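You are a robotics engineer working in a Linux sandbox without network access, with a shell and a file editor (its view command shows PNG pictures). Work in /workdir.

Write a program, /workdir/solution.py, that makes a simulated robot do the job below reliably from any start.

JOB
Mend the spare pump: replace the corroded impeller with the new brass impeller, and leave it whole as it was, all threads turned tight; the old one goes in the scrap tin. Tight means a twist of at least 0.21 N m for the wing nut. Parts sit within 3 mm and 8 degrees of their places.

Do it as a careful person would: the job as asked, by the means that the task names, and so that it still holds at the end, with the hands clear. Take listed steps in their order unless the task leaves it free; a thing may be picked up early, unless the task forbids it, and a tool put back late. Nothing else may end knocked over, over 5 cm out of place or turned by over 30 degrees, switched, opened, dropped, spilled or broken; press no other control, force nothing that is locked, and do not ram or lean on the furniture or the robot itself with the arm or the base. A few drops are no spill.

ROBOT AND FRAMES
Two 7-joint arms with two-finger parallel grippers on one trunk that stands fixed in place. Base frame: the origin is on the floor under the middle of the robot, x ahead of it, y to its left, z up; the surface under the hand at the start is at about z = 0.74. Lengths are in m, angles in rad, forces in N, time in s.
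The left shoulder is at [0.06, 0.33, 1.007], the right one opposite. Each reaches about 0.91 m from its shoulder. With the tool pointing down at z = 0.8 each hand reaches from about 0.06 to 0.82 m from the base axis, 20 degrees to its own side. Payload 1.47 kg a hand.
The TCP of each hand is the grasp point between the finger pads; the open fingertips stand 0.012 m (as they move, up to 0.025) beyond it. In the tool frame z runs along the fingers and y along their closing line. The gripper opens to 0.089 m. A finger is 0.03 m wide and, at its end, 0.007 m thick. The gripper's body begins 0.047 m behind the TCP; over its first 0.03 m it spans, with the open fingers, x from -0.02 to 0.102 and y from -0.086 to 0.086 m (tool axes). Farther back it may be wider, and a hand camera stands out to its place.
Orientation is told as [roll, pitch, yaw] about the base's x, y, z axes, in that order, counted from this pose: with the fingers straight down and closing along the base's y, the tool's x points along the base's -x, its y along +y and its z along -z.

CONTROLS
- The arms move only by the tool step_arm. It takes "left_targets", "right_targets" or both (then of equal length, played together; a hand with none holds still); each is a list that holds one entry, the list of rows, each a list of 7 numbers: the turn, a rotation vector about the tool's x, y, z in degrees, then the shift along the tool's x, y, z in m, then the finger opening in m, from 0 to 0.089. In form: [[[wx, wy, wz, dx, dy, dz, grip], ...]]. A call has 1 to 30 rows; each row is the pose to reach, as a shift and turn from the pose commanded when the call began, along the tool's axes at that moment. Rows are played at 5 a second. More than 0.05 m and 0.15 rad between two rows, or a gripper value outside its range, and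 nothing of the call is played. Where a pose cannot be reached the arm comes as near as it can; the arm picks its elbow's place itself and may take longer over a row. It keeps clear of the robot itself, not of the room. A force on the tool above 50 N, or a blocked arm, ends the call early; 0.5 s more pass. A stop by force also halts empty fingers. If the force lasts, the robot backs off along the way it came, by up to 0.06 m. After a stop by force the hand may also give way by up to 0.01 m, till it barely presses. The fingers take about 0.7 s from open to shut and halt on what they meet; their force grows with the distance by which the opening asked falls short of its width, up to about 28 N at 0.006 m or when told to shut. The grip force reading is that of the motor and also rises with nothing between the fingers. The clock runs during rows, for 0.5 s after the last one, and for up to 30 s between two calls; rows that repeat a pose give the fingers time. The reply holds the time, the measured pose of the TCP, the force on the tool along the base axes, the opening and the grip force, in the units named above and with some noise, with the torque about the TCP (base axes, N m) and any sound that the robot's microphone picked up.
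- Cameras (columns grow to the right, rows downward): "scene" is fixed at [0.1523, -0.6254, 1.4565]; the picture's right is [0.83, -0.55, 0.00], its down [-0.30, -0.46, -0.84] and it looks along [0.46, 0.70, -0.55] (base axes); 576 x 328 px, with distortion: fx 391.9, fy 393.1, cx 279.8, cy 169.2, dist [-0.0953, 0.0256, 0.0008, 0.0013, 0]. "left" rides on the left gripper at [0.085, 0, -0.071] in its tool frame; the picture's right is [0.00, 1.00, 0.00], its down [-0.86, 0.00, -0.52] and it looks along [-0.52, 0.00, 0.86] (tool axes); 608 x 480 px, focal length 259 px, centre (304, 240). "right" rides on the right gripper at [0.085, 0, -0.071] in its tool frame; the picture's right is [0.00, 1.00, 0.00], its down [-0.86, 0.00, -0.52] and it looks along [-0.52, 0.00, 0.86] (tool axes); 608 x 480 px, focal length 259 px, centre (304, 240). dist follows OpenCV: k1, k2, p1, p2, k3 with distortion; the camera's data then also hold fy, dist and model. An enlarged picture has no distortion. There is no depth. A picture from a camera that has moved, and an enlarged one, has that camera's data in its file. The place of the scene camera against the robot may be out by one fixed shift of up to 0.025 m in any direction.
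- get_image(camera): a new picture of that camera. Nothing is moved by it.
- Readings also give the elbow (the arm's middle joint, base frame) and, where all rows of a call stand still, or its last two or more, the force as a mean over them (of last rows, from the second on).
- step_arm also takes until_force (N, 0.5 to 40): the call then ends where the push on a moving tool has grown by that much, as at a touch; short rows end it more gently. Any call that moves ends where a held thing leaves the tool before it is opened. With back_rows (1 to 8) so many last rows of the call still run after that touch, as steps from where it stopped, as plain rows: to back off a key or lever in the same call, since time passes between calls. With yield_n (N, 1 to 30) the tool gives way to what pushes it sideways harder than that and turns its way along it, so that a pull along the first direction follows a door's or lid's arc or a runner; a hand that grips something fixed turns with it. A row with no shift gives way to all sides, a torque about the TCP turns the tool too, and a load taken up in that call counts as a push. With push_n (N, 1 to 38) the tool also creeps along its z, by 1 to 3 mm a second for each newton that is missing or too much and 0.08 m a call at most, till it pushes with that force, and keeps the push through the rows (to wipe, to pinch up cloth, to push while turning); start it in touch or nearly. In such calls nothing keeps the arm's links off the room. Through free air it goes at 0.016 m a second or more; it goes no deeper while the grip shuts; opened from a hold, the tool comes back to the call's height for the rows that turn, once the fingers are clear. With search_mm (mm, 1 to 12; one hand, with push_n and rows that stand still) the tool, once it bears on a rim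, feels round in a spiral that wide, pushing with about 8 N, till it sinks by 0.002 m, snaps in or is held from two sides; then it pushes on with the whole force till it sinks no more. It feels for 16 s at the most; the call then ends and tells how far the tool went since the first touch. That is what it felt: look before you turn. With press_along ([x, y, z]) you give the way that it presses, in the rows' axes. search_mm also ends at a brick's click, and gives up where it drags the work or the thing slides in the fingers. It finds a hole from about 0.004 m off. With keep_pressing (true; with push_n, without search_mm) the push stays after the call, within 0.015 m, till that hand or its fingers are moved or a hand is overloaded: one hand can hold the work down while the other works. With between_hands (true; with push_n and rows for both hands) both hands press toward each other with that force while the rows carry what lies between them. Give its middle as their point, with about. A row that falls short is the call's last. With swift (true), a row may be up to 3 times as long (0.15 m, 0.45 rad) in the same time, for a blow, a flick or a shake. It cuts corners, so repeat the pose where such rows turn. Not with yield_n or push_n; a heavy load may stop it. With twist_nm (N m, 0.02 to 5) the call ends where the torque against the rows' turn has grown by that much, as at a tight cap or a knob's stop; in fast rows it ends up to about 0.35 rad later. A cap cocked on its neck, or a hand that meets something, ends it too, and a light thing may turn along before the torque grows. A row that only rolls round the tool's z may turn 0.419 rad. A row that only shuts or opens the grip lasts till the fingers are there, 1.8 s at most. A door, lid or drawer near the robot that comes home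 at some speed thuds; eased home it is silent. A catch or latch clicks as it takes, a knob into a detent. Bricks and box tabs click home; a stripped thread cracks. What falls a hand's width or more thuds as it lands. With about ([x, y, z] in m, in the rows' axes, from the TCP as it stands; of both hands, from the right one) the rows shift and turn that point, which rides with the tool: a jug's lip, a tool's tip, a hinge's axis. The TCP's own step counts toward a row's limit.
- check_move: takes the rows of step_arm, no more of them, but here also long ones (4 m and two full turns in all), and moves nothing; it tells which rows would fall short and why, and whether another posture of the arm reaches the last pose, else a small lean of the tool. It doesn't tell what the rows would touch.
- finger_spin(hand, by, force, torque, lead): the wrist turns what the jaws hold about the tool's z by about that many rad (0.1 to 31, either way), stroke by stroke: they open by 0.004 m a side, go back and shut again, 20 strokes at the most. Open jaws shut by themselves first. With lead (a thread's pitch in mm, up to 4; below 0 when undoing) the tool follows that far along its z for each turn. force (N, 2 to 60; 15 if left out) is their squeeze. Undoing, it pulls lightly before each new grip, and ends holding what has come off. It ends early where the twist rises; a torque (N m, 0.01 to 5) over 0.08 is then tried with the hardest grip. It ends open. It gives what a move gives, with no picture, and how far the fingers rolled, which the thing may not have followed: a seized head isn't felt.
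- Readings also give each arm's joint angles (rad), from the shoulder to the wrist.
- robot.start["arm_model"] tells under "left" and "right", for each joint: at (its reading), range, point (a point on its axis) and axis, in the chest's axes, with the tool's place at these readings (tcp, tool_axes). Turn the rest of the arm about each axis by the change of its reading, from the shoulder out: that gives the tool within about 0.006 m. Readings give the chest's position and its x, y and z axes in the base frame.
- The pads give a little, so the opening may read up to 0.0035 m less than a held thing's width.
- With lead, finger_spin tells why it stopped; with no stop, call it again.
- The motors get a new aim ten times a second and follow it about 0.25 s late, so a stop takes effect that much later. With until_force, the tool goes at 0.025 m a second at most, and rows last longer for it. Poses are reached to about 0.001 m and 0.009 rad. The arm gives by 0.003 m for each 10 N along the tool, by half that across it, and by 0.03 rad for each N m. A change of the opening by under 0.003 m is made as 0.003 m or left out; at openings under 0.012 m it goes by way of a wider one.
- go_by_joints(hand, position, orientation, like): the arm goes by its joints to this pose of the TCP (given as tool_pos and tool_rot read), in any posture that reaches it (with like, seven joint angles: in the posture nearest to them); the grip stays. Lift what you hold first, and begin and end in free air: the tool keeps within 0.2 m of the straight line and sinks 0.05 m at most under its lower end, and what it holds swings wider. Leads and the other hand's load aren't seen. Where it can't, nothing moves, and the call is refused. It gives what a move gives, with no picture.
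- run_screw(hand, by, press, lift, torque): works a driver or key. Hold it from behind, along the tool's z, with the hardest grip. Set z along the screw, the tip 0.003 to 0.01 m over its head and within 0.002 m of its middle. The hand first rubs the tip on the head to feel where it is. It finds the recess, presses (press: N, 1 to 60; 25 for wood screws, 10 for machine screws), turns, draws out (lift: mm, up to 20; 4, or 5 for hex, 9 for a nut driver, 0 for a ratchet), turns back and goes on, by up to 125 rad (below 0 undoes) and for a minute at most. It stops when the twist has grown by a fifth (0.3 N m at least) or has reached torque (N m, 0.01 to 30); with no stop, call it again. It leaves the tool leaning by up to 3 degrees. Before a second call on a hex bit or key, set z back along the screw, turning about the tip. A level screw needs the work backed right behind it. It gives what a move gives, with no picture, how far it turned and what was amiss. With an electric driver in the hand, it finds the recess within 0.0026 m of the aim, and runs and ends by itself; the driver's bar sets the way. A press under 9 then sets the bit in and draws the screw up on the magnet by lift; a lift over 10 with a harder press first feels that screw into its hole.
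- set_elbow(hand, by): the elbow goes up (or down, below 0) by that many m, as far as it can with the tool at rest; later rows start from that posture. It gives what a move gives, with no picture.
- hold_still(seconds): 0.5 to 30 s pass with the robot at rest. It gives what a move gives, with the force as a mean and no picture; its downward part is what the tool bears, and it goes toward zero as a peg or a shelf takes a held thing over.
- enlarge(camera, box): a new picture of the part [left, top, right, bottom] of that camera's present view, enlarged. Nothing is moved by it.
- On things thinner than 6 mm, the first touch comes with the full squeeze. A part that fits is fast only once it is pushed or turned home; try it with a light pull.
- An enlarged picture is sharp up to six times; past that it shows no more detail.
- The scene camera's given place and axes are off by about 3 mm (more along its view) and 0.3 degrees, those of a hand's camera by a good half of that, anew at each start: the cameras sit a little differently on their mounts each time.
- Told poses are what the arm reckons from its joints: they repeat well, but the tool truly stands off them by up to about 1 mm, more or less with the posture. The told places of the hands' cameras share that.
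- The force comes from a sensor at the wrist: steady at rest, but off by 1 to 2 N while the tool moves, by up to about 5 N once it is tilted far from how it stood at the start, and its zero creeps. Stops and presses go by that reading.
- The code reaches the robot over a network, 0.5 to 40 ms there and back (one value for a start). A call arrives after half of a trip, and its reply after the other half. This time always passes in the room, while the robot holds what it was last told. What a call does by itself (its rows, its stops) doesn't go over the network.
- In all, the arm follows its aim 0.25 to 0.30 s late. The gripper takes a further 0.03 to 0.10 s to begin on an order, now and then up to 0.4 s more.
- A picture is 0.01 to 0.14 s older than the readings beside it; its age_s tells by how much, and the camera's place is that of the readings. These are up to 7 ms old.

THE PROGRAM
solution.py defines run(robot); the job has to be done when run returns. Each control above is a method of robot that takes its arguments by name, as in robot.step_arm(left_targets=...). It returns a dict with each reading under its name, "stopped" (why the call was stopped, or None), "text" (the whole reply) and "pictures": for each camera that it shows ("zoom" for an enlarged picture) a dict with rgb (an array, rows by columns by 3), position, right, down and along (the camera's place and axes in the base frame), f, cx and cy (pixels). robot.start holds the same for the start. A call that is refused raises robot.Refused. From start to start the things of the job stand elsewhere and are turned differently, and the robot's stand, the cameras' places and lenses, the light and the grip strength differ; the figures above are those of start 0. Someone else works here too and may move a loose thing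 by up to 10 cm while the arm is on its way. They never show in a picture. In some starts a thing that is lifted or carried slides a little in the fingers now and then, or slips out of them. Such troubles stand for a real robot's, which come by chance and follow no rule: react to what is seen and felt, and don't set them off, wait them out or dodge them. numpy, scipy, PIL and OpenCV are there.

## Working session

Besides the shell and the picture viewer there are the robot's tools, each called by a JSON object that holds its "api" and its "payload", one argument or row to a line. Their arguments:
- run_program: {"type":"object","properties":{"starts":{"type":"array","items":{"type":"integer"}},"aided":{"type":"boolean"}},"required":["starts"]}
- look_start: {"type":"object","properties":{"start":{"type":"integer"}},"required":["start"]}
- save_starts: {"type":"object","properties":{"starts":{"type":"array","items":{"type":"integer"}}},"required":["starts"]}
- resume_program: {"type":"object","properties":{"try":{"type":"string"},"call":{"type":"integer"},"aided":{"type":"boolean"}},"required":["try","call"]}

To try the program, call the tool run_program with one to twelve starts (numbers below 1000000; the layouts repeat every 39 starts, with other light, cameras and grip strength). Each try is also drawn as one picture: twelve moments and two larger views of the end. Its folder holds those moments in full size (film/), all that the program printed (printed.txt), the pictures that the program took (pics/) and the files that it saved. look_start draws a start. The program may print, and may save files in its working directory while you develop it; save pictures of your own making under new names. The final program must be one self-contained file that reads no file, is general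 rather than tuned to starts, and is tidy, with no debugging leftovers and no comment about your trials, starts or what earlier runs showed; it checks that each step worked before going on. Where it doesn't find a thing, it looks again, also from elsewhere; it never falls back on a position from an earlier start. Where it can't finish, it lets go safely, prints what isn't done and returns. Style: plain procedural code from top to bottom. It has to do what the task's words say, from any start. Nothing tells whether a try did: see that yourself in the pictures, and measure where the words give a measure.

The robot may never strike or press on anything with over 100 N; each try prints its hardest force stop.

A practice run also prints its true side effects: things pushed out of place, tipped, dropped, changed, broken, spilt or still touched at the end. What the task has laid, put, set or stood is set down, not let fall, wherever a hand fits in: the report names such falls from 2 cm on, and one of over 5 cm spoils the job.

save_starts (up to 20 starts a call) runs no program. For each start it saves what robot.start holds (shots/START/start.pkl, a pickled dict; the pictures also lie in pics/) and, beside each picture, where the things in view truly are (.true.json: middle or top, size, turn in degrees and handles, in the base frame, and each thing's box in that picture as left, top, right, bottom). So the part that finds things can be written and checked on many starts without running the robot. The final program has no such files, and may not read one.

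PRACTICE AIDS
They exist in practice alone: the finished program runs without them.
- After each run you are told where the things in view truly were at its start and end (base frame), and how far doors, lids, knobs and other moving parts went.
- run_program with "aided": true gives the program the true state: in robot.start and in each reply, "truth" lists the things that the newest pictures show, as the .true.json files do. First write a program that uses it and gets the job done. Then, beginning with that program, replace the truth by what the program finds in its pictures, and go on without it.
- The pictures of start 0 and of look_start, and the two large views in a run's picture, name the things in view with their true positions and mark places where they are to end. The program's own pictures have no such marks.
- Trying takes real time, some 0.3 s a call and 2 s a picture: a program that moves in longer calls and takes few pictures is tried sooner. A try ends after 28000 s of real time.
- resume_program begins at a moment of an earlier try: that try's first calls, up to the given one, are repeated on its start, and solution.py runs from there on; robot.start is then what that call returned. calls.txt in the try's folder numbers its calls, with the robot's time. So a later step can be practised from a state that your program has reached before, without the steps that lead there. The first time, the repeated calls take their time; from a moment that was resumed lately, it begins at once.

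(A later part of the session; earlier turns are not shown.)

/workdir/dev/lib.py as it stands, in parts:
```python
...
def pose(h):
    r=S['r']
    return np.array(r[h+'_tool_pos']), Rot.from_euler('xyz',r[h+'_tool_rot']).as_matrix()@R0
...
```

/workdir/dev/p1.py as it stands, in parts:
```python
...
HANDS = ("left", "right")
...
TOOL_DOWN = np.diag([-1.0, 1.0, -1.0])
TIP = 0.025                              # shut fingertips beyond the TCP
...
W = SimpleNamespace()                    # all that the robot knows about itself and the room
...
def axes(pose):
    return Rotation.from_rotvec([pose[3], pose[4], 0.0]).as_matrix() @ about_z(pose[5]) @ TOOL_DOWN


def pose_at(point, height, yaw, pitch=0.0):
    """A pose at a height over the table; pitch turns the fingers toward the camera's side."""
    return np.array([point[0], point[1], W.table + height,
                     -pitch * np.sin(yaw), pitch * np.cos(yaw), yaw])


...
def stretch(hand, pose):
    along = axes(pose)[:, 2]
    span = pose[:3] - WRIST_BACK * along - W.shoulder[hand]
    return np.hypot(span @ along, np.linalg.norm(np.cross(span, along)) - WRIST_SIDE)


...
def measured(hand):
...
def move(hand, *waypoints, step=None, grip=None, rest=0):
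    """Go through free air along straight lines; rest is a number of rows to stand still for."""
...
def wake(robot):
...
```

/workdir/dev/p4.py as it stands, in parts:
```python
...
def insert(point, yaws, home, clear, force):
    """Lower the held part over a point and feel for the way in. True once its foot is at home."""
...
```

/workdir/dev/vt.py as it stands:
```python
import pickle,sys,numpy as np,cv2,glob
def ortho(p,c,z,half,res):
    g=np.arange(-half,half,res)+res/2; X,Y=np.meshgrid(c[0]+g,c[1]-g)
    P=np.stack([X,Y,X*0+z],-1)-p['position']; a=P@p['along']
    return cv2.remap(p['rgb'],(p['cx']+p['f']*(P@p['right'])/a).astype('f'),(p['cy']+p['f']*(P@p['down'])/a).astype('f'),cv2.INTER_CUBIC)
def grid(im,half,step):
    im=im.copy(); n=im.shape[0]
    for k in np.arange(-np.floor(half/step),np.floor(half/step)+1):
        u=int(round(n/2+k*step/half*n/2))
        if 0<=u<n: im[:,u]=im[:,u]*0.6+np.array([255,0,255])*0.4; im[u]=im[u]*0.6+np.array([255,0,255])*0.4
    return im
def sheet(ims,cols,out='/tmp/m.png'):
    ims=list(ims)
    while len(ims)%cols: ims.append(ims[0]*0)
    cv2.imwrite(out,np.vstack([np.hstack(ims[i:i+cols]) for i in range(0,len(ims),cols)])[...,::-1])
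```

```bash
cd /workdir; echo "== 0"; sed -n 1,45p runs/015_start0/trace.txt | cut -c1-170; echo == 23; grep -n -m3 -B12 REFUSED runs/015_start23/trace.txt | head -40| cut -c1-170
```

```text
== 0
 > survey
  #1 t2 r n8  p 0.3592 -0.3804 1.0600 l -0.004 -0.001 y -0.881 F 0.1 0.2 -0.1 Mz 0.01 w 0.0887 q7 -2.08 
  #2 t4 l n5  p 0.5599 0.1198 1.1602 l 0.000 -0.000 y -0.003 F 0.0 -0.1 0.0 Mz 0.00 w 0.0000 q7 -2.43 
  #3 get_image {'camera': 'left'}
  #4 enlarge {'camera': 'left', 'box': [221, 149, 417, 303]}
  fit [0.6839 0.1480 0.8660 -1.0429] score 0.32 TRUE [0.668, 0.15, 0.886] foot 0.866 yaw -90 tilt 0
  #5 enlarge {'camera': 'left', 'box': [165, 65, 266, 145]}
  fit [0.5098 -0.0344 0.7400 0.3689] score 0.46 TRUE [0.506, -0.032, 0.754] foot 0.740 yaw 52 tilt 0
  #6 enlarge {'camera': 'left', 'box': [49, 125, 226, 264]}
  fit [0.6614 -0.2135 0.7400 0.5449] score 0.46 
  #7 t8 l n8  p 0.7172 0.1967 0.9491 l -0.003 0.002 y 0.970 F 0.2 0.0 0.0 Mz 0.01 w 0.0000 q7 -1.69 
  #8 enlarge {'camera': 'left', 'box': [70, 0, 537, 369]}
  fit [0.6821 0.1507 0.8674 -1.0403] score 0.44 TRUE [0.668, 0.15, 0.886] foot 0.866 yaw -90 tilt 0
  #9 t14 l n21  p 0.6562 0.1084 0.9497 l -0.001 0.002 y 3.838 F 0.0 -0.1 0.3 Mz -0.01 w 0.0000 q7 1.34 
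  #10 t15 l n3  p 0.6506 0.0997 0.9501 l -0.002 0.001 y 4.110 F 0.1 0.0 0.2 Mz -0.01 w 0.0000 q7 1.62 
  #11 enlarge {'camera': 'left', 'box': [71, 0, 537, 368]}
  fit [0.6792 0.1482 0.8671 -1.0555] score 0.44 TRUE [0.668, 0.15, 0.886] foot 0.866 yaw -90 tilt 0
  > probe left [0.6761 0.1429 0.8673] 0.1660
   #12 t18 l n4  p 0.6755 0.1429 0.9312 l -0.002 0.004 y 4.110 F 0.1 -0.1 0.0 Mz 0.01 w 0.0000 q7 1.55 
   #13 t22 l n21 {'until_force': 3.5} p 0.6758 0.1428 0.9057 l -0.003 0.002 y 4.110 F 0.1 -0.2 0.9 Mz 0.00 w 0.0000 q7 1.57 stopped in row 16 (left hand): the force on th
   #14 t22 l n1  p 0.6760 0.1427 0.9246 l -0.002 0.004 y 4.110 F 0.1 -0.1 -0.1 Mz 0.00 w 0.0000 q7 1.55 
  < probe 0.1657
 > take_off first wing nut
  > unscrew first wing nut
   > find left first wing nut
    #15 t23 l n1  p 0.6756 0.1425 0.9500 l -0.003 0.002 y 4.110 F 0.1 0.0 0.3 Mz 0.00 w 0.0000 q7 1.54 
    #16 t25 l n4  p 0.6688 0.0616 0.9492 l -0.004 0.001 y 4.108 F -0.1 -0.1 0.1 Mz 0.00 w 0.0000 q7 1.77 
    ! find Trouble the left arm did not get to its pose
   ! unscrew Trouble the left arm did not get to its pose
  ! take_off Trouble the left arm did not get to its pose
 > take_off first wing nut
  > unscrew first wing nut
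   > find left first wing nut
    #17 t26 l n2  p 0.6685 0.0612 0.9495 l -0.003 -0.001 y 4.108 F -0.2 0.0 0.0 Mz 0.01 w 0.0000 q7 1.76 
    ! find Trouble the left arm did not get to its pose
   ! unscrew Trouble the left arm did not get to its pose
  ! take_off Trouble the left arm did not get to its pose
 > take_off first wing nut
  > unscrew first wing nut
   > find left first wing nut
    #18 t27 l n2  p 0.6685 0.0612 0.9494 l -0.003 -0.001 y 4.108 F -0.1 -0.1 0.0 Mz 0.00 w 0.0000 q7 1.76 
    ! find Trouble the left arm did not get to its pose
   ! unscrew Trouble the left arm did not get to its pose
  ! take_off Trouble the left arm did not get to its pose
 > take_off first wing nut
== 23
95-    #65 enlarge {'camera': 'left', 'box': [226, 33, 382, 156]}
96-    fit [0.6612 0.2035 0.8734 1.5635] score 0.50 TRUE [0.661, 0.204, 0.884] foot 0.874 yaw -90 tilt 0
97-   < find [0.6612 0.2035 0.8734 1.5635]
98-   > grasp left second wing nut [0.6613 0.2038 0.8864 0.0000 -0.0000 4.7051]
99-    #66 t133 l n5  p 0.6613 0.2044 0.9028 l -0.000 -0.002 y 4.702 F 0.1 -0.4 -0.7 Mz 0.00 w 0.0180 q7 1.22 
100-    #67 t134 l n3  p 0.6619 0.2029 0.9016 l -0.000 -0.002 y 4.702 F 0.0 -0.2 -0.5 Mz 0.00 w 0.0180 q7 1.22 
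101-    #68 t135 l n3  p 0.6614 0.2045 0.9027 l -0.000 -0.002 y 4.702 F 0.3 -0.4 -0.4 Mz 0.00 w 0.0180 q7 1.22 
102-    #69 t136 l n3  p 0.6611 0.2033 0.9029 l -0.000 -0.001 y 4.711 F 0.6 -0.4 -0.7 Mz 0.00 w 0.0180 q7 1.23 
103-    #70 enlarge {'camera': 'left', 'box': [238, 209, 370, 313]}
104-    fit [0.6614 0.2031 0.8734 1.5635] score 0.34 TRUE [0.661, 0.204, 0.884] foot 0.874 yaw -90 tilt 0
105-    #71 t138 l n6 {'until_force': 4.0} p 0.6612 0.2036 0.8863 l -0.000 -0.001 y 4.711 F 0.2 -0.1 -0.4 Mz 0.00 w 0.0180 q7 1.22 
106-    #72 t139 l n1  p 0.6610 0.2037 0.8862 l 0.000 -0.000 y 4.711 F -0.7 0.1 -0.5 Mz 0.00 w 0.0040 q7 1.22 
107:   #73 REFUSED step_arm row 1 steps farther than a row can; nothing moved
--
120-    #75 t141 l n2  p 0.6594 0.2028 0.9460 l 0.004 0.028 y 4.712 F 0.4 -0.5 -0.5 Mz 0.00 w 0.0000 q7 1.28 
121-    #76 t142 l n3  p 0.6612 0.1240 0.9465 l 0.002 0.005 y 4.709 F 0.2 -0.5 -0.1 Mz 0.00 w 0.0000 q7 1.44 
122-    #77 enlarge {'camera': 'left', 'box': [225, 32, 383, 156]}
123-    fit [0.6617 0.2033 0.8734 1.5635] score 0.51 TRUE [0.661, 0.204, 0.884] foot 0.874 yaw -90 tilt 0
124-   < find [0.6617 0.2033 0.8734 1.5635]
125-   > grasp left second wing nut [0.6613 0.2038 0.8864 0.0000 -0.0000 4.7051]
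126-    #78 t144 l n5  p 0.6611 0.2037 0.8995 l 0.000 0.003 y 4.702 F 0.0 -0.4 -0.2 Mz 0.00 w 0.0180 q7 1.22 
127-    #79 t145 l n3  p 0.6613 0.2033 0.9023 l -0.004 -0.003 y 4.711 F 0.1 -0.4 -0.3 Mz 0.00 w 0.0180 q7 1.23 
128-    #80 enlarge {'camera': 'left', 'box': [238, 210, 370, 314]}
129-    fit [0.6611 0.2036 0.8734 1.5635] score 0.35 TRUE [0.661, 0.204, 0.884] foot 0.874 yaw -90 tilt 0
130-    #81 t147 l n6 {'until_force': 4.0} p 0.6613 0.2031 0.8858 l -0.004 -0.003 y 4.711 F 0.0 -0.5 -0.4 Mz 0.00 w 0.0180 q7 1.22 
131-    #82 t148 l n1  p 0.6611 0.2033 0.8855 l -0.004 -0.003 y 4.711 F -1.0 0.0 -0.4 Mz 0.04 w 0.0040 q7 1.22 
132:   #83 REFUSED step_arm row 1 steps farther than a row can; nothing moved
--
145-    #85 t150 l n2  p 0.6605 0.2038 0.9463 l 0.002 0.002 y 4.711 F 0.0 -0.4 -1.0 Mz 0.00 w 0.0000 q7 1.27 
146-    #86 t151 l n3  p 0.6620 0.1231 0.9462 l -0.002 0.007 y 4.710 F 0.2 -0.4 -0.1 Mz 0.00 w 0.0000 q7 1.44 
147-    #87 enlarge {'camera': 'left', 'box': [224, 29, 383, 155]}
148-    fit [0.6606 0.2034 0.8734 1.5791] score 0.50 TRUE [0.661, 0.204, 0.884] foot 0.874 yaw -90 tilt 0
149-   < find [0.6606 0.2034 0.8734 1.5791]
150-   > grasp left second wing nut [0.6613 0.2038 0.8864 0.0000 0.0000 4.7207]
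151-    #88 t153 l n5  p 0.6608 0.2036 0.8993 l -0.001 0.009 y 4.724 F 0.2 -0.7 -0.4 Mz 0.00 w 0.0180 q7 1.25 
152-    #89 t154 l n3  p 0.6615 0.2037 0.9023 l 0.001 -0.003 y 4.715 F -0.2 -0.4 -0.4 Mz 0.00 w 0.0180 q7 1.24 
153-    #90 enlarge {'camera': 'left', 'box': [236, 211, 368, 315]}
154-    fit [0.6613 0.2038 0.8734 1.5791] score 0.36 TRUE [0.661, 0.204, 0.884] foot 0.874 yaw -90 tilt 0
155-    #91 t156 l n6 {'until_force': 4.0} p 0.6616 0.2040 0.8861 l 0.003 -0.003 y 4.715 F 0.1 -0.7 -0.5 Mz 0.00 w 0.0180 q7 1.24 
156-    #92 t157 l n1  p 0.6612 0.2038 0.8862 l 0.001 -0.002 y 4.715 F -1.6 -0.7 0.2 Mz -0.03 w 0.0040 q7 1.24 
```

```bash
cd /workdir; ls runs/015_start0; tail -n 9 runs/015_start0/calls.txt | cut -c1-400; python3 - <<'E'
import pickle
S=pickle.load(open('shots/0/start.pkl','rb')); m=S['arm_model']['left']
for k,v in m.items(): print(k,v)
E
grep -n -A8 "slipped" runs/015_start6/trace.txt | head -30 | cut -c1-200
```

```text
calls.txt
film
film.png
pics
printed.txt
solution.py
trace.txt
14 22.5 s step_arm
15 23.4 s step_arm
16 24.9 s step_arm
17 25.9 s step_arm
18 27.0 s step_arm
19 28.0 s step_arm
20 29.0 s step_arm
21 30.0 s step_arm
22 32.8 s step_arm
at [1.82317, -0.7676, -0.9711, 1.96402, -0.61383, 1.65667, -2.19144]
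range [[-3.05433, 3.05433], [-2.02458, 2.05949], [-3.05433, 3.05433], [-0.05236, 3.15905], [-3.05433, 3.05433], [-1.65806, 3.10669], [-3.05433, 3.05433]]
point [[0.06, 0.33, 0.0], [0.06, 0.33, 0.0], [0.1108, 0.527, 0.2108], [0.1474, 0.4955, 0.2314], [0.3786, 0.248, 0.3241], [0.3786, 0.248, 0.3241], [0.4228, 0.1861, 0.2272]]
axis [[0.0, 0.0, -1.0], [0.9683, -0.2497, 0.0], [-0.1734, -0.6724, -0.7196], [0.6949, 0.4342, -0.5732], [-0.5782, 0.8113, -0.0863], [0.8143, 0.5804, 0.0008], [-0.0009, 0.0, 1.0]]
slides [False, False, False, False, False, False, False]
tcp [0.423, 0.1861, 0.0774]
tool_axes [[-1.0, 0.0014, -0.0009], [0.0014, 1.0, 0.0], [0.0009, 0.0, -1.0]]
561:   ! insert Dropped the second wing nut slipped out of the fingers
562:  ! screw_on Dropped the second wing nut slipped out of the fingers
563- > screw_on second wing nut
564-  > fetch second wing nut
565-   > carrier second wing nut [0.5745 0.1220 0.7393 4.7279]
566-   < carrier (None,None)
567-   > pick left second wing nut (0.0000)
568-    > find left second wing nut
569-     #349 t702 l n3  p 0.5596 0.0436 0.9491 l -0.004 -0.001 y 4.531 F -0.7 0.2 -0.6 Mz 0.00 w 0.0000 q7 1.83 
570-     #350 enlarge {'camera': 'left', 'box': [253, 47, 354, 127]}
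```

```bash
cd /workdir; cat > dev/x.py <<'E'

def run(robot):
    wake(robot); h='left'; W.grip[h]=0.0; W.aim[h][5]+=2*np.pi
    def show(): print(np.round(measured(h)-W.aim[h],4), 'stretch %.3f'%stretch(h,W.aim[h]), W.reply['left_joint angles'],W.reply['left_elbow'], [l[:330] for l in W.reply['text'].splitlines() if not l.startswith(('left_','right_','time','chest'))])
    show()
    move(h,pose_at((.666,.031),.21,4.11),rest=1); show()
    move(h,pose_at((.666,.031),.21,4.11),rest=3); show()
    move(h,pose_at((.666,.031),.21,2.5),rest=3); show()
E
cat dev/p1.py dev/x.py > solution.py
```

```text
(no output)
```

{"api": "resume_program", "payload": {
  "try": "015_start0",
  "call": 15
}}

```text
start 0: the program crashed; ended at 23 s after 0 calls; force stops 0; side effects: none; picture: runs/016_start0/film.png
truly, at the start (base frame, m): brass impeller middle [0.506, -0.032, 0.754], turned 52.0 degrees; pump cover middle [0.668, 0.15, 0.886], turned -90.0 degrees; shaft cap middle [0.68, 0.15, 0.888], turned -90.0 degrees; wing nut middle [0.618, 0.15, 0.884], turned -90.0 degrees; wing nut middle [0.711, 0.096, 0.884], turned -90.0 degrees; wing nut middle [0.711, 0.204, 0.884], turned -90.0 degrees; scrap tin top [0.657, -0.209, 0.744], turned -59.0 degrees
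truly, at the end (base frame, m): brass impeller middle [0.506, -0.032, 0.754], turned 52.0 degrees; pump cover middle [0.668, 0.15, 0.886], turned -90.0 degrees; shaft cap middle [0.68, 0.15, 0.888], turned -90.0 degrees; wing nut middle [0.618, 0.15, 0.884], turned -90.0 degrees; wing nut middle [0.711, 0.096, 0.884], turned -90.0 degrees; wing nut middle [0.711, 0.204, 0.884], turned -90.0 degrees; scrap tin top [0.657, -0.209, 0.744], turned -59.0 degrees; spare pump leaflet middle [1.008, 0.334, 0.873], turned -93.0 degrees; scrap tin middle [0.657, -0.209, 0.757], turned -59.0 degrees
Traceback (most recent call last):
  File "solution.py", line 258, in run
    wake(robot); h='left'; W.grip[h]=0.0; W.aim[h][5]+=2*np.pi
    ~~~~^^^^^^^
  File "solution.py", line 249, in wake
    picture = robot.start["pictures"][hand]
              ~~~~~~~~~~~~~~~~~~~~~~~^^^^^^
KeyError: 'left'
```

```bash
cd /workdir; cat > dev/shim.py <<'E'

_wake=wake
def wake(robot):
    robot.start['pictures']={h:dict(f=258.8,cx=304.,cy=240.,rgb=np.zeros((480,608,3))) for h in HANDS}
    _wake(robot)
E
cat dev/p1.py dev/shim.py dev/x.py > solution.py
```

```text
(no output)
```

{"api": "resume_program", "payload": {
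  "try": "015_start0",
  "call": 15
}}

```text
start 0: the program ran to its end; ended at 30 s after 3 calls; force stops 0; side effects: none; picture: runs/017_start0/film.png
truly, at the start (base frame, m): brass impeller middle [0.506, -0.032, 0.754], turned 52.0 degrees; pump cover middle [0.668, 0.15, 0.886], turned -90.0 degrees; shaft cap middle [0.68, 0.15, 0.888], turned -90.0 degrees; wing nut middle [0.618, 0.15, 0.884], turned -90.0 degrees; wing nut middle [0.711, 0.096, 0.884], turned -90.0 degrees; wing nut middle [0.711, 0.204, 0.884], turned -90.0 degrees; scrap tin top [0.657, -0.209, 0.744], turned -59.0 degrees
truly, at the end (base frame, m): brass impeller middle [0.506, -0.032, 0.754], turned 52.0 degrees; pump cover middle [0.668, 0.15, 0.886], turned -90.0 degrees; shaft cap middle [0.68, 0.15, 0.888], turned -90.0 degrees; wing nut middle [0.618, 0.15, 0.884], turned -90.0 degrees; wing nut middle [0.711, 0.096, 0.884], turned -90.0 degrees; wing nut middle [0.711, 0.204, 0.884], turned -90.0 degrees; scrap tin top [0.657, -0.209, 0.744], turned -59.0 degrees; scrap tin middle [0.657, -0.209, 0.757], turned -59.0 degrees
[0. 0. 0. 0. 0. 0.] stretch 0.607 [2.941, -0.806, -2.239, 1.096, -0.602, 1.489, 1.543] [0.2981, 0.3359, 1.186] ["left joints allow a turn about the tool's z of: [4.712, -1.571]"]
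[ 0.003   0.0307 -0.0012 -0.0028 -0.0005  0.0022] stretch 0.637 [3.058, -1.178, -1.599, 0.852, -1.251, 1.803, 1.772] [0.335, 0.3, 1.118] ['left hand out of reach, approached as far as the arm can: row 3 (row 3: joint 1 at its end (1 is at the shoulder); short by 0.03 m and 0.0 rad)', "left joints allow a turn about the tool's z of: [4.712, -1.222]"]
[ 0.0023  0.0302 -0.0008 -0.0028 -0.0005  0.0022] stretch 0.637 [3.058, -1.178, -1.599, 0.853, -1.251, 1.803, 1.772] [0.335, 0.3, 1.118] ["left joints allow a turn about the tool's z of: [4.712, -1.222]"]
[ 0.0024  0.0302 -0.0011 -0.0028 -0.0004  0.001 ] stretch 0.637 [3.06, -1.199, -1.555, 0.85, -1.293, 1.822, 0.166] [0.3359, 0.2999, 1.1141] ["left joints allow a turn about the tool's z of: [3.142, -2.793]"]
```

```bash
cd /workdir; python3 - <<'E'
import pickle,numpy as np
np.set_printoptions(precision=2,suppress=True,linewidth=200)
for s in range(39):
    S=pickle.load(open(f'shots/{s}/start.pkl','rb'))
    print(s,np.array(S['left_joint angles']),np.array(S['left_elbow']),np.array(S['right_joint angles']),np.array(S['right_elbow']))
E
tail -n 12 runs/013_start20/printed.txt | cut -c1-250
```

```text
0 [ 1.82 -0.77 -0.97  1.96 -0.61  1.66 -2.19] [0.15 0.5  1.24] [ 0.99 -0.41 -0.33  2.01 -0.13  1.52 -2.45] [ 0.04 -0.4   1.3 ]
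1 [ 1.04 -0.57 -0.37  1.88 -0.2   1.8  -2.46] [0.02 0.44 1.28] [ 0.76 -0.21 -0.1   1.66 -0.02  1.69 -2.48] [ 0.06 -0.34  1.3 ]
2 [-1.13 -0.7   0.64  2.06  0.4   1.67  2.56] [0.02 0.17 1.26] [ 0.64 -0.06  0.07  1.46  0.01  1.73 -2.43] [ 0.09 -0.31  1.3 ]
3 [ 1.33 -0.76 -0.69  2.03 -0.46  1.72 -2.43] [0.05 0.51 1.25] [ 0.81 -0.24 -0.15  1.72 -0.04  1.66 -2.48] [ 0.05 -0.35  1.3 ]
4 [ 1.52 -0.61 -0.85  2.01 -0.45  1.56 -2.37] [0.09 0.47 1.27] [ 1.   -0.41 -0.33  1.89 -0.13  1.65 -2.46] [ 0.03 -0.4   1.29]
5 [ 1.3  -0.55 -0.52  1.86 -0.26  1.76 -2.35] [0.06 0.45 1.28] [ 1.16 -0.47 -0.45  1.88 -0.2   1.7  -2.41] [ 0.04 -0.42  1.29]
6 [ 1.31 -0.58 -0.56  2.05 -0.3   1.6  -2.32] [0.06 0.46 1.28] [ 1.07 -0.41 -0.39  1.94 -0.15  1.58 -2.43] [ 0.04 -0.4   1.29]
7 [ 1.5  -0.67 -0.82  2.02 -0.47  1.61 -2.36] [0.09 0.49 1.26] [ 0.98 -0.43 -0.33  1.94 -0.14  1.61 -2.46] [ 0.03 -0.4   1.29]
8 [ 0.68 -0.55 -0.34  2.12 -0.18  1.55 -2.75] [-0.02  0.41  1.28] [ 0.82 -0.24 -0.15  1.82 -0.04  1.56 -2.47] [ 0.05 -0.35  1.3 ]
9 [ 1.09 -0.57 -0.4   1.88 -0.22  1.79 -2.44] [0.02 0.44 1.28] [ 0.99 -0.42 -0.34  1.96 -0.14  1.58 -2.45] [ 0.03 -0.4   1.29]
10 [ 1.24 -0.57 -0.49  1.91 -0.26  1.74 -2.37] [0.05 0.45 1.28] [ 0.62 -0.17  0.04  1.63  0.01  1.67 -2.48] [ 0.06 -0.33  1.31]
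11 [ 1.18 -0.65 -0.45  1.98 -0.27  1.76 -2.38] [0.03 0.47 1.27] [ 0.63 -0.14  0.06  1.72  0.01  1.57 -2.45] [ 0.07 -0.32  1.3 ]
12 [-0.62 -0.27  0.32  1.94  0.09  1.46  2.82] [0.04 0.3  1.3 ] [ 0.67 -0.01  0.09  1.46  0.    1.69 -2.38] [ 0.1  -0.29  1.3 ]
13 [ 1.   -0.78 -0.54  2.13 -0.37  1.7  -2.59] [-0.01  0.49  1.25] [ 0.13  0.07  0.39  1.48 -0.03  1.6  -2.62] [ 0.13 -0.3   1.3 ]
14 [-0.61 -0.26 -0.13  1.92 -0.03  1.48  2.42] [0.04 0.32 1.3 ] [ 1.02 -0.37 -0.34  1.94 -0.12  1.54 -2.44] [ 0.04 -0.39  1.3 ]
15 [ 1.16 -0.67 -0.46  2.06 -0.28  1.69 -2.38] [0.02 0.47 1.27] [ 0.73 -0.21 -0.07  1.7  -0.02  1.65 -2.48] [ 0.06 -0.34  1.31]
16 [ 1.1  -0.59 -0.41  1.95 -0.23  1.74 -2.43] [0.02 0.45 1.28] [ 1.2  -0.52 -0.48  2.   -0.23  1.62 -2.38] [ 0.05 -0.44  1.29]
17 [ 2.05 -1.02 -1.03  1.79 -0.87  1.89 -2.17] [0.21 0.52 1.18] [ 0.86 -0.29 -0.2   1.89 -0.06  1.54 -2.47] [ 0.05 -0.36  1.3 ]
18 [ 0.8  -0.4  -0.2   1.78 -0.08  1.75 -2.55] [0.02 0.39 1.3 ] [ 1.19 -0.53 -0.48  2.03 -0.23  1.59 -2.38] [ 0.04 -0.44  1.28]
19 [ 0.95 -0.46 -0.5   2.07 -0.22  1.49 -2.63] [0.03 0.42 1.29] [ 0.73 -0.23 -0.06  1.9  -0.01  1.48 -2.47] [ 0.05 -0.34  1.3 ]
20 [ 1.33 -0.43 -0.55  1.74 -0.23  1.78 -2.37] [0.07 0.42 1.29] [ 0.99 -0.38 -0.33  2.04 -0.12  1.46 -2.44] [ 0.04 -0.39  1.3 ]
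21 [ 0.94 -0.48 -0.49  2.03 -0.22  1.54 -2.64] [0.02 0.42 1.29] [ 0.64 -0.19  0.04  1.92  0.01  1.42 -2.46] [ 0.06 -0.33  1.31]
22 [ 0.92 -0.52 -0.49  2.09 -0.24  1.52 -2.64] [0.02 0.43 1.28] [ 0.78 -0.25 -0.12  1.96 -0.03  1.43 -2.46] [ 0.05 -0.35  1.3 ]
23 [ 1.33 -0.7  -0.68  1.93 -0.43  1.77 -2.45] [0.06 0.49 1.26] [ 0.81 -0.24 -0.15  1.72 -0.04  1.67 -2.48] [ 0.05 -0.35  1.3 ]
24 [ 1.46 -0.73 -0.79  2.07 -0.5   1.63 -2.36] [0.08 0.5  1.25] [ 1.   -0.28 -0.31  1.72 -0.09  1.68 -2.45] [ 0.06 -0.37  1.3 ]
25 [ 1.18 -0.67 -0.45  1.98 -0.28  1.78 -2.38] [0.03 0.47 1.27] [ 0.61 -0.16  0.06  1.69  0.01  1.61 -2.47] [ 0.06 -0.33  1.3 ]
26 [ 0.94 -0.49 -0.31  2.   -0.14  1.61 -2.48] [0.02 0.42 1.29] [ 1.08 -0.47 -0.4   2.   -0.18  1.58 -2.42] [ 0.04 -0.42  1.29]
27 [ 1.16 -0.76 -0.43  2.05 -0.3   1.79 -2.38] [0.01 0.49 1.25] [ 0.45  0.07  0.17  1.48 -0.01  1.59 -2.52] [ 0.12 -0.29  1.3 ]
28 [ 1.46 -0.59 -0.75  1.77 -0.4   1.81 -2.44] [0.08 0.46 1.27] [ 0.98 -0.3  -0.3   1.8  -0.09  1.63 -2.45] [ 0.05 -0.37  1.3 ]
29 [ 1.36 -0.65 -0.75  2.05 -0.42  1.6  -2.43] [0.06 0.48 1.26] [ 0.97 -0.32 -0.29  1.85 -0.09  1.6  -2.46] [ 0.05 -0.38  1.3 ]
30 [ 0.85 -0.5  -0.26  1.89 -0.12  1.74 -2.53] [0.01 0.41 1.29] [ 0.74 -0.25  0.07  1.68  0.02  1.71 -2.33] [ 0.04 -0.34  1.3 ]
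31 [ 1.13 -0.39 -0.42  1.74 -0.16  1.76 -2.43] [0.05 0.4  1.3 ] [ 1.15 -0.53 -0.44  1.85 -0.22  1.77 -2.42] [ 0.04 -0.44  1.28]
32 [-0.24 -0.3  -0.53  1.86 -0.15  1.54  2.4 ] [0.01 0.35 1.3 ] [ 0.76 -0.21 -0.1   1.65 -0.02  1.69 -2.48] [ 0.06 -0.34  1.3 ]
33 [ 1.14 -0.41 -0.62  2.02 -0.24  1.46 -2.56] [0.06 0.41 1.29] [ 0.71 -0.21 -0.05  1.74 -0.01  1.61 -2.48] [ 0.06 -0.34  1.31]
34 [ 0.84 -0.32 -0.19  1.94 -0.06  1.51 -2.48] [0.04 0.37 1.3 ] [ 1.02 -0.38 -0.34  2.04 -0.13  1.46 -2.43] [ 0.04 -0.39  1.3 ]
35 [ 0.89 -0.45 -0.54  1.99 -0.23  1.55 -2.74] [0.03 0.41 1.29] [ 0.92 -0.28 -0.25  1.81 -0.07  1.6  -2.46] [ 0.05 -0.36  1.3 ]
36 [ 0.9  -0.55 -0.47  2.06 -0.24  1.58 -2.65] [0.01 0.43 1.28] [ 0.92 -0.28 -0.25  1.82 -0.07  1.6  -2.46] [ 0.05 -0.36  1.3 ]
37 [ 1.16 -0.74 -0.69  2.09 -0.45  1.66 -2.57] [0.02 0.5  1.25] [ 0.68 -0.19 -0.02  1.73 -0.    1.61 -2.48] [ 0.06 -0.33  1.3 ]
38 [ 1.31 -0.46 -0.74  2.02 -0.3   1.48 -2.49] [0.07 0.43 1.29] [ 1.05 -0.35 -0.36  1.72 -0.12  1.74 -2.46] [ 0.05 -0.39  1.3 ]
survey [0.4498 0.12   1.1002 0.     0.002  0.    ] [-0.0002  0.      0.0002  0.      0.002   0.    ] [1.325, -0.143, -0.756, 1.698, -0.098, 1.55, -2.564] 3.5
easy 2.601641338481707
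pump0 [ 6.741e-01  1.231e-01  9.503e-01 -1.000e-03 -1.700e-03  1.031e+00] [ 0.0005  0.0001  0.0003 -0.001  -0.0017 -0.0006] [0.766, 0.791, -0.808, 1.068, 0.543, 1.477, -2.035] 6.0
pump1 [ 5.572e-01  9.350e-02  9.503e-01 -3.300e-03 -1.500e-03  2.603e+00] [ 0.0001 -0.0002  0.0003 -0.0033 -0.0015  0.0014] [1.435, 0.623, -1.299, 1.653, 0.618, 1.344, -0.499] 9.2
pumpfull [ 5.572e-01  9.350e-02  9.503e-01 -3.300e-03 -1.500e-03  2.603e+00] [ 0.0001 -0.0002  0.0003 -0.0033 -0.0015  0.0014] [1.435, 0.623, -1.299, 1.653, 0.618, 1.344, -0.499] 9.2
pump2 [ 5.8600e-01 -2.2600e-02  9.5010e-01  5.5000e-03  1.4000e-03  4.1702e+00] [-0.0003  0.0003  0.0001  0.0055  0.0014 -0.0014] [1.248, 0.969, -1.306, 1.141, 0.916, 1.611, 1.204] 12.4
brass impeller full [ 0.4088 -0.1582  0.9496  0.     -0.     -2.688 ] [ 0.0001  0.0003 -0.0004  0.     -0.     -0.0035] [0.36, -0.276, 0.089, 2.302, 0.026, 1.114, -0.019] 18.5
brass impeller [ 0.4088 -0.1582  0.9496  0.     -0.     -2.688 ] [ 0.0001  0.0003 -0.0004  0.     -0.     -0.0035] [0.36, -0.276, 0.089, 2.302, 0.026, 1.114, -0.019] 18.5
scrap tin full [ 0.7441 -0.0313  0.9504  0.0911 -0.2025 -2.7278] [-0.     -0.0006  0.0004  0.0029 -0.0009  0.0014] [0.382, 0.935, 0.075, 0.688, -0.063, 1.299, 0.017] 21.1
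scrap tin [ 0.7441 -0.0313  0.9504  0.0911 -0.2025 -2.7278] [-0.     -0.0006  0.0004  0.0029 -0.0009  0.0014] [0.382, 0.935, 0.075, 0.688, -0.063, 1.299, 0.017] 21.1
```

```bash
cd /workdir; grep -n -A22 "> take_off cover" runs/015_start20/trace.txt | head -48 | cut -c1-150; grep -n -B9 -m1 "can't get at" runs/015_start6/trace.txt | cut -c1-150; ls runs/015_start20/pics | head -5
```

```text
193: > take_off cover
194-  > fetch cover
195-   > pick left cover (0.0000)
196-    > find left cover
197-     #140 t329 l n4  p 0.4039 0.1924 0.9495 l -0.000 -0.004 y 4.679 F -0.3 -0.2 0.3 Mz -0.02 w 0.0180 q7 1.19 
198-     #141 t331 l n8  p 0.6289 -0.0081 0.9499 l 0.002 -0.002 y 4.679 F -0.5 -0.3 0.4 Mz -0.02 w 0.0000 q7 1.71 
199-     #142 enlarge {'camera': 'left', 'box': [79, 0, 528, 354]}
200-     fit [0.6307 0.0508 0.8657 -1.0465] score 0.49 TRUE [0.618, 0.05, 0.886] foot 0.866 yaw -90 tilt 0
201-    < find [0.6307 0.0508 0.8657 -1.0465]
202-    > grasp left cover [0.6307 0.0508 0.8847 0.0000 -0.0000 4.6788]
203-     #143 t333 l n5  p 0.6307 0.0511 0.9162 l -0.000 -0.003 y 4.681 F -0.4 -0.4 0.4 Mz -0.02 w 0.0563 q7 1.53 
204-     #144 enlarge {'camera': 'left', 'box': [92, 84, 515, 419]}
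205-     fit [0.6305 0.0512 0.8657 -1.0414] score 0.35 TRUE [0.618, 0.05, 0.886] foot 0.866 yaw -90 tilt 0
206-     #145 t336 l n11 {'until_force': 4.0} p 0.6308 0.0505 0.8851 l 0.002 -0.003 y 4.681 F -0.4 -0.4 0.3 Mz -0.01 w 0.0563 q7 1.51 
207-     #146 t337 l n1  p 0.6305 0.0507 0.8852 l 0.002 -0.003 y 4.681 F -0.5 0.0 0.5 Mz -0.01 w 0.0419 q7 1.51 
208-    > lift left cover 0.0000 25.0000
209-     #147 t341 l n16 {'until_force': 25.0} p 0.6310 0.0509 0.9304 l 0.002 -0.003 y 4.681 F -0.8 -1.1 -2.3 Mz -0.02 w 0.0419 q7 1.54 
210-    < lift True
211-   > fetch cover
212-  > park left
213-   > free_spot left cover [0.4608 0.1708]
214-    #148 t342 l n1  p 0.6305 0.0511 0.9493 l 0.002 -0.002 y 4.681 F -0.3 0.1 -2.6 Mz -0.03 w 0.0419 q7 1.55 
215-    #149 t344 l n7  p 0.4578 0.0863 0.9499 l -0.000 -0.002 y 4.681 F -0.2 -0.2 -2.1 Mz -0.02 w 0.0419 q7 1.42 
--
222: > take_off cover
223-  > fetch cover
224-  > park left
225-   > free_spot left cover [0.4608 0.1708]
226-    #151 t345 l n2  p 0.4583 0.0861 0.9499 l 0.002 -0.003 y 4.681 F -0.3 -0.4 -2.1 Mz -0.02 w 0.0419 q7 1.42 
227-    #152 get_image {'camera': 'left'}
228-   < free_spot [0.4500 -0.3620 0.7397 -1.0465]
229-   > set_down left [0.4500 -0.3620 0.7397 -1.0465]
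230-    ! set_down Trouble the left hand can't get the cover to its place
231-   ! park Trouble the left hand can't get the cover to its place
232-  ! take_off Trouble the left hand can't get the cover to its place
233: > take_off cover
234-  > fetch cover
235-  > park left
236-   > free_spot left cover [0.4608 0.1708]
237-    #153 t346 l n2  p 0.4583 0.0862 0.9499 l 0.002 -0.003 y 4.681 F -0.3 -0.3 -2.1 Mz -0.02 w 0.0419 q7 1.42 
238-    #154 get_image {'camera': 'left'}
239-   < free_spot [0.4500 -0.3620 0.7397 -1.0465]
240-   > set_down left [0.4500 -0.3620 0.7397 -1.0465]
241-    ! set_down Trouble the left hand can't get the cover to its place
242-   ! park Trouble the left hand can't get the cover to its place
243-  ! take_off Trouble the left hand can't get the cover to its place
244: > take_off cover
245-  > fetch cover
341- > fit_cap shaft cap
342-  > fetch shaft cap
343-   > pick left shaft cap (0.0000)
344-    > find left shaft cap
345-     #222 t462 l n2  p 0.6601 0.0973 0.9492 l -0.000 0.002 y 3.272 F -0.2 -0.4 -0.3 Mz 0.00 w 0.0000 q7 0.23 
346-     #223 t464 l n6  p 0.4468 0.1585 0.9487 l -0.000 0.002 y 3.271 F -0.3 0.0 -0.4 Mz 0.01 w 0.0000 q7 0.79 
347-     #224 enlarge {'camera': 'left', 'box': [252, 45, 353, 125]}
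348-     fit [0.5269 0.1701 0.7393 2.0875] score 0.58 TRUE [0.528, 0.171, 0.748] foot 0.740 yaw -30 tilt 0
349-    < find [0.5269 0.1701 0.7393 2.0875]
350:    ! pick Trouble the left hand can't get at the shaft cap
000_left.json
000_left.png
000_right.json
000_right.png
000_scene.json
```

```bash
cd /workdir; cat > dev/x.py <<'E'
import pickle
def square(hand,pose,like):
    T=axes(pose)
    W.reply=W.robot.go_by_joints(hand=hand,position=list(pose[:3]-TIP*T[:,2]),orientation=list(Rotation.from_matrix(T@TOOL_DOWN).as_euler('xyz')),like=like)
    W.aim[hand]=pose; show(hand)
def show(h): print(np.round(measured(h)-W.aim[h],4), W.reply[h+'_joint angles'],W.reply['time'], [l[:200] for l in W.reply['text'].splitlines() if not l.startswith(('left_','right_','time','chest'))])
def run(robot):
    wake(robot); L=[]
    square('right',pose_at((.36,-.38),.32,np.pi-.165),[-.165,-.4,0,2.2,0,1.3,0])
    square('left',pose_at((.56,.12),.42,0),[.4,.3,0,1.2,0,1.6,-2.74])
    # right camera level, looking at the left hand
    move('left',pose_at((.45,.10),.30,0),grip=.036,rest=1); show('left')
    move('right',pose_at((.45,-.38),.32,np.pi/2-0.0+0*np.pi),rest=1); 
    move('right',pose_at((.45,-.30),.30,np.pi/2,-0.95),rest=1); show('right')
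    for y in (0,np.pi/2):
        move('left',pose_at((.45,.10),.30,y),rest=2); show('left')
        L.append((measured('left'),robot.get_image(camera='right')['pictures']['right'],robot.enlarge(camera='right',box=[180,40,430,260])['pictures']['zoom']))
    pickle.dump(L,open('log.pkl','wb'))
E
cat dev/p1.py dev/x.py > solution.py
```

```text
(no output)
```

{"api": "run_program", "payload": {
  "starts": [2]
}}

```text
start 2: the program ran to its end; ended at 21 s after 11 calls; force stops 0; side effects: none; picture: runs/018_start2/film.png
truly, at the start (base frame, m): brass impeller middle [0.473, 0.235, 0.754], turned 75.0 degrees; pump cover middle [0.618, 0.2, 0.886], turned -90.0 degrees; wing nut middle [0.568, 0.2, 0.884], turned -90.0 degrees; wing nut middle [0.661, 0.146, 0.884], turned -90.0 degrees; wing nut middle [0.661, 0.254, 0.884], turned -90.0 degrees; scrap tin top [0.431, 0.055, 0.744], turned -71.0 degrees
truly, at the end (base frame, m): brass impeller middle [0.473, 0.235, 0.754], turned 75.0 degrees; pump cover middle [0.618, 0.2, 0.886], turned -90.0 degrees; wing nut middle [0.568, 0.2, 0.884], turned -90.0 degrees; wing nut middle [0.661, 0.146, 0.884], turned -90.0 degrees; wing nut middle [0.661, 0.254, 0.884], turned -90.0 degrees; scrap tin top [0.431, 0.055, 0.744], turned -71.0 degrees; scrap tin middle [0.431, 0.055, 0.757], turned -71.0 degrees
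[-0.     -0.0001  0.0004 -0.0026 -0.0036 -0.0046] [-0.161, -0.592, -0.002, 2.236, -0.002, 1.496, 0.007] 3.5 []
[-0.0007 -0.0001  0.0001  0.      0.002   0.    ] [0.227, 0.405, 0.286, 0.876, -0.117, 1.874, -2.686] 10.1 []
[-0.0003  0.     -0.0001  0.002   0.004   0.002 ] [0.192, -0.094, 0.323, 1.857, 0.03, 1.377, -2.632] 11.7 ["left joints allow a turn about the tool's z of: [0.349, -5.76]"]
[-0.0001 -0.0001 -0.0002  0.001   0.0011  0.0012] [-0.431, -0.098, -0.035, 2.093, 0.815, 1.667, 0.956] 16.8 ["right joints allow a turn about the tool's z of: [2.094, -4.014]"]
[-0.0001 -0.0001 -0.0001  0.002   0.004   0.002 ] [0.192, -0.093, 0.323, 1.855, 0.03, 1.377, -2.632] 17.9 ["left joints allow a turn about the tool's z of: [0.349, -5.76]"]
[ 0.0002  0.     -0.0002 -0.002   0.005   0.0032] [0.136, -0.094, 0.374, 1.857, 0.038, 1.377, -1.066] 21.4 ["left joints allow a turn about the tool's z of: [1.92, -4.189]"]
```

```bash
cd /workdir; cat > /tmp/a.py <<'E'
import sys; sys.path.insert(0,'dev')
from vt import *
L=pickle.load(open('runs/018_start2/log.pkl','rb')); ims=[]
for pose,p,z in L:
    g=np.arange(-.16,.16,.0005); X,Z=np.meshgrid(pose[0]+g,pose[2]+.14-g)
    P=np.stack([X,X*0+pose[1],Z],-1)-p['position']; a=P@p['along']
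    im=cv2.remap(p['rgb'],(p['cx']+p['f']*(P@p['right'])/a).astype('f'),(p['cy']+p['f']*(P@p['down'])/a).astype('f'),cv2.INTER_CUBIC)
    ims.append(grid(im,.16,.02)); print(p['position'],pose)
sheet(ims,2)
E
python3 /tmp/a.py
```

```text
[ 0.4511 -0.4276  1.0266] [0.4498999  0.0999498  1.03990025 0.001992   0.00400399 0.001996  ]
[ 0.451  -0.4275  1.0265] [ 0.45017516  0.1000496   1.03980036 -0.00201599  0.00499357  1.573995  ]
```

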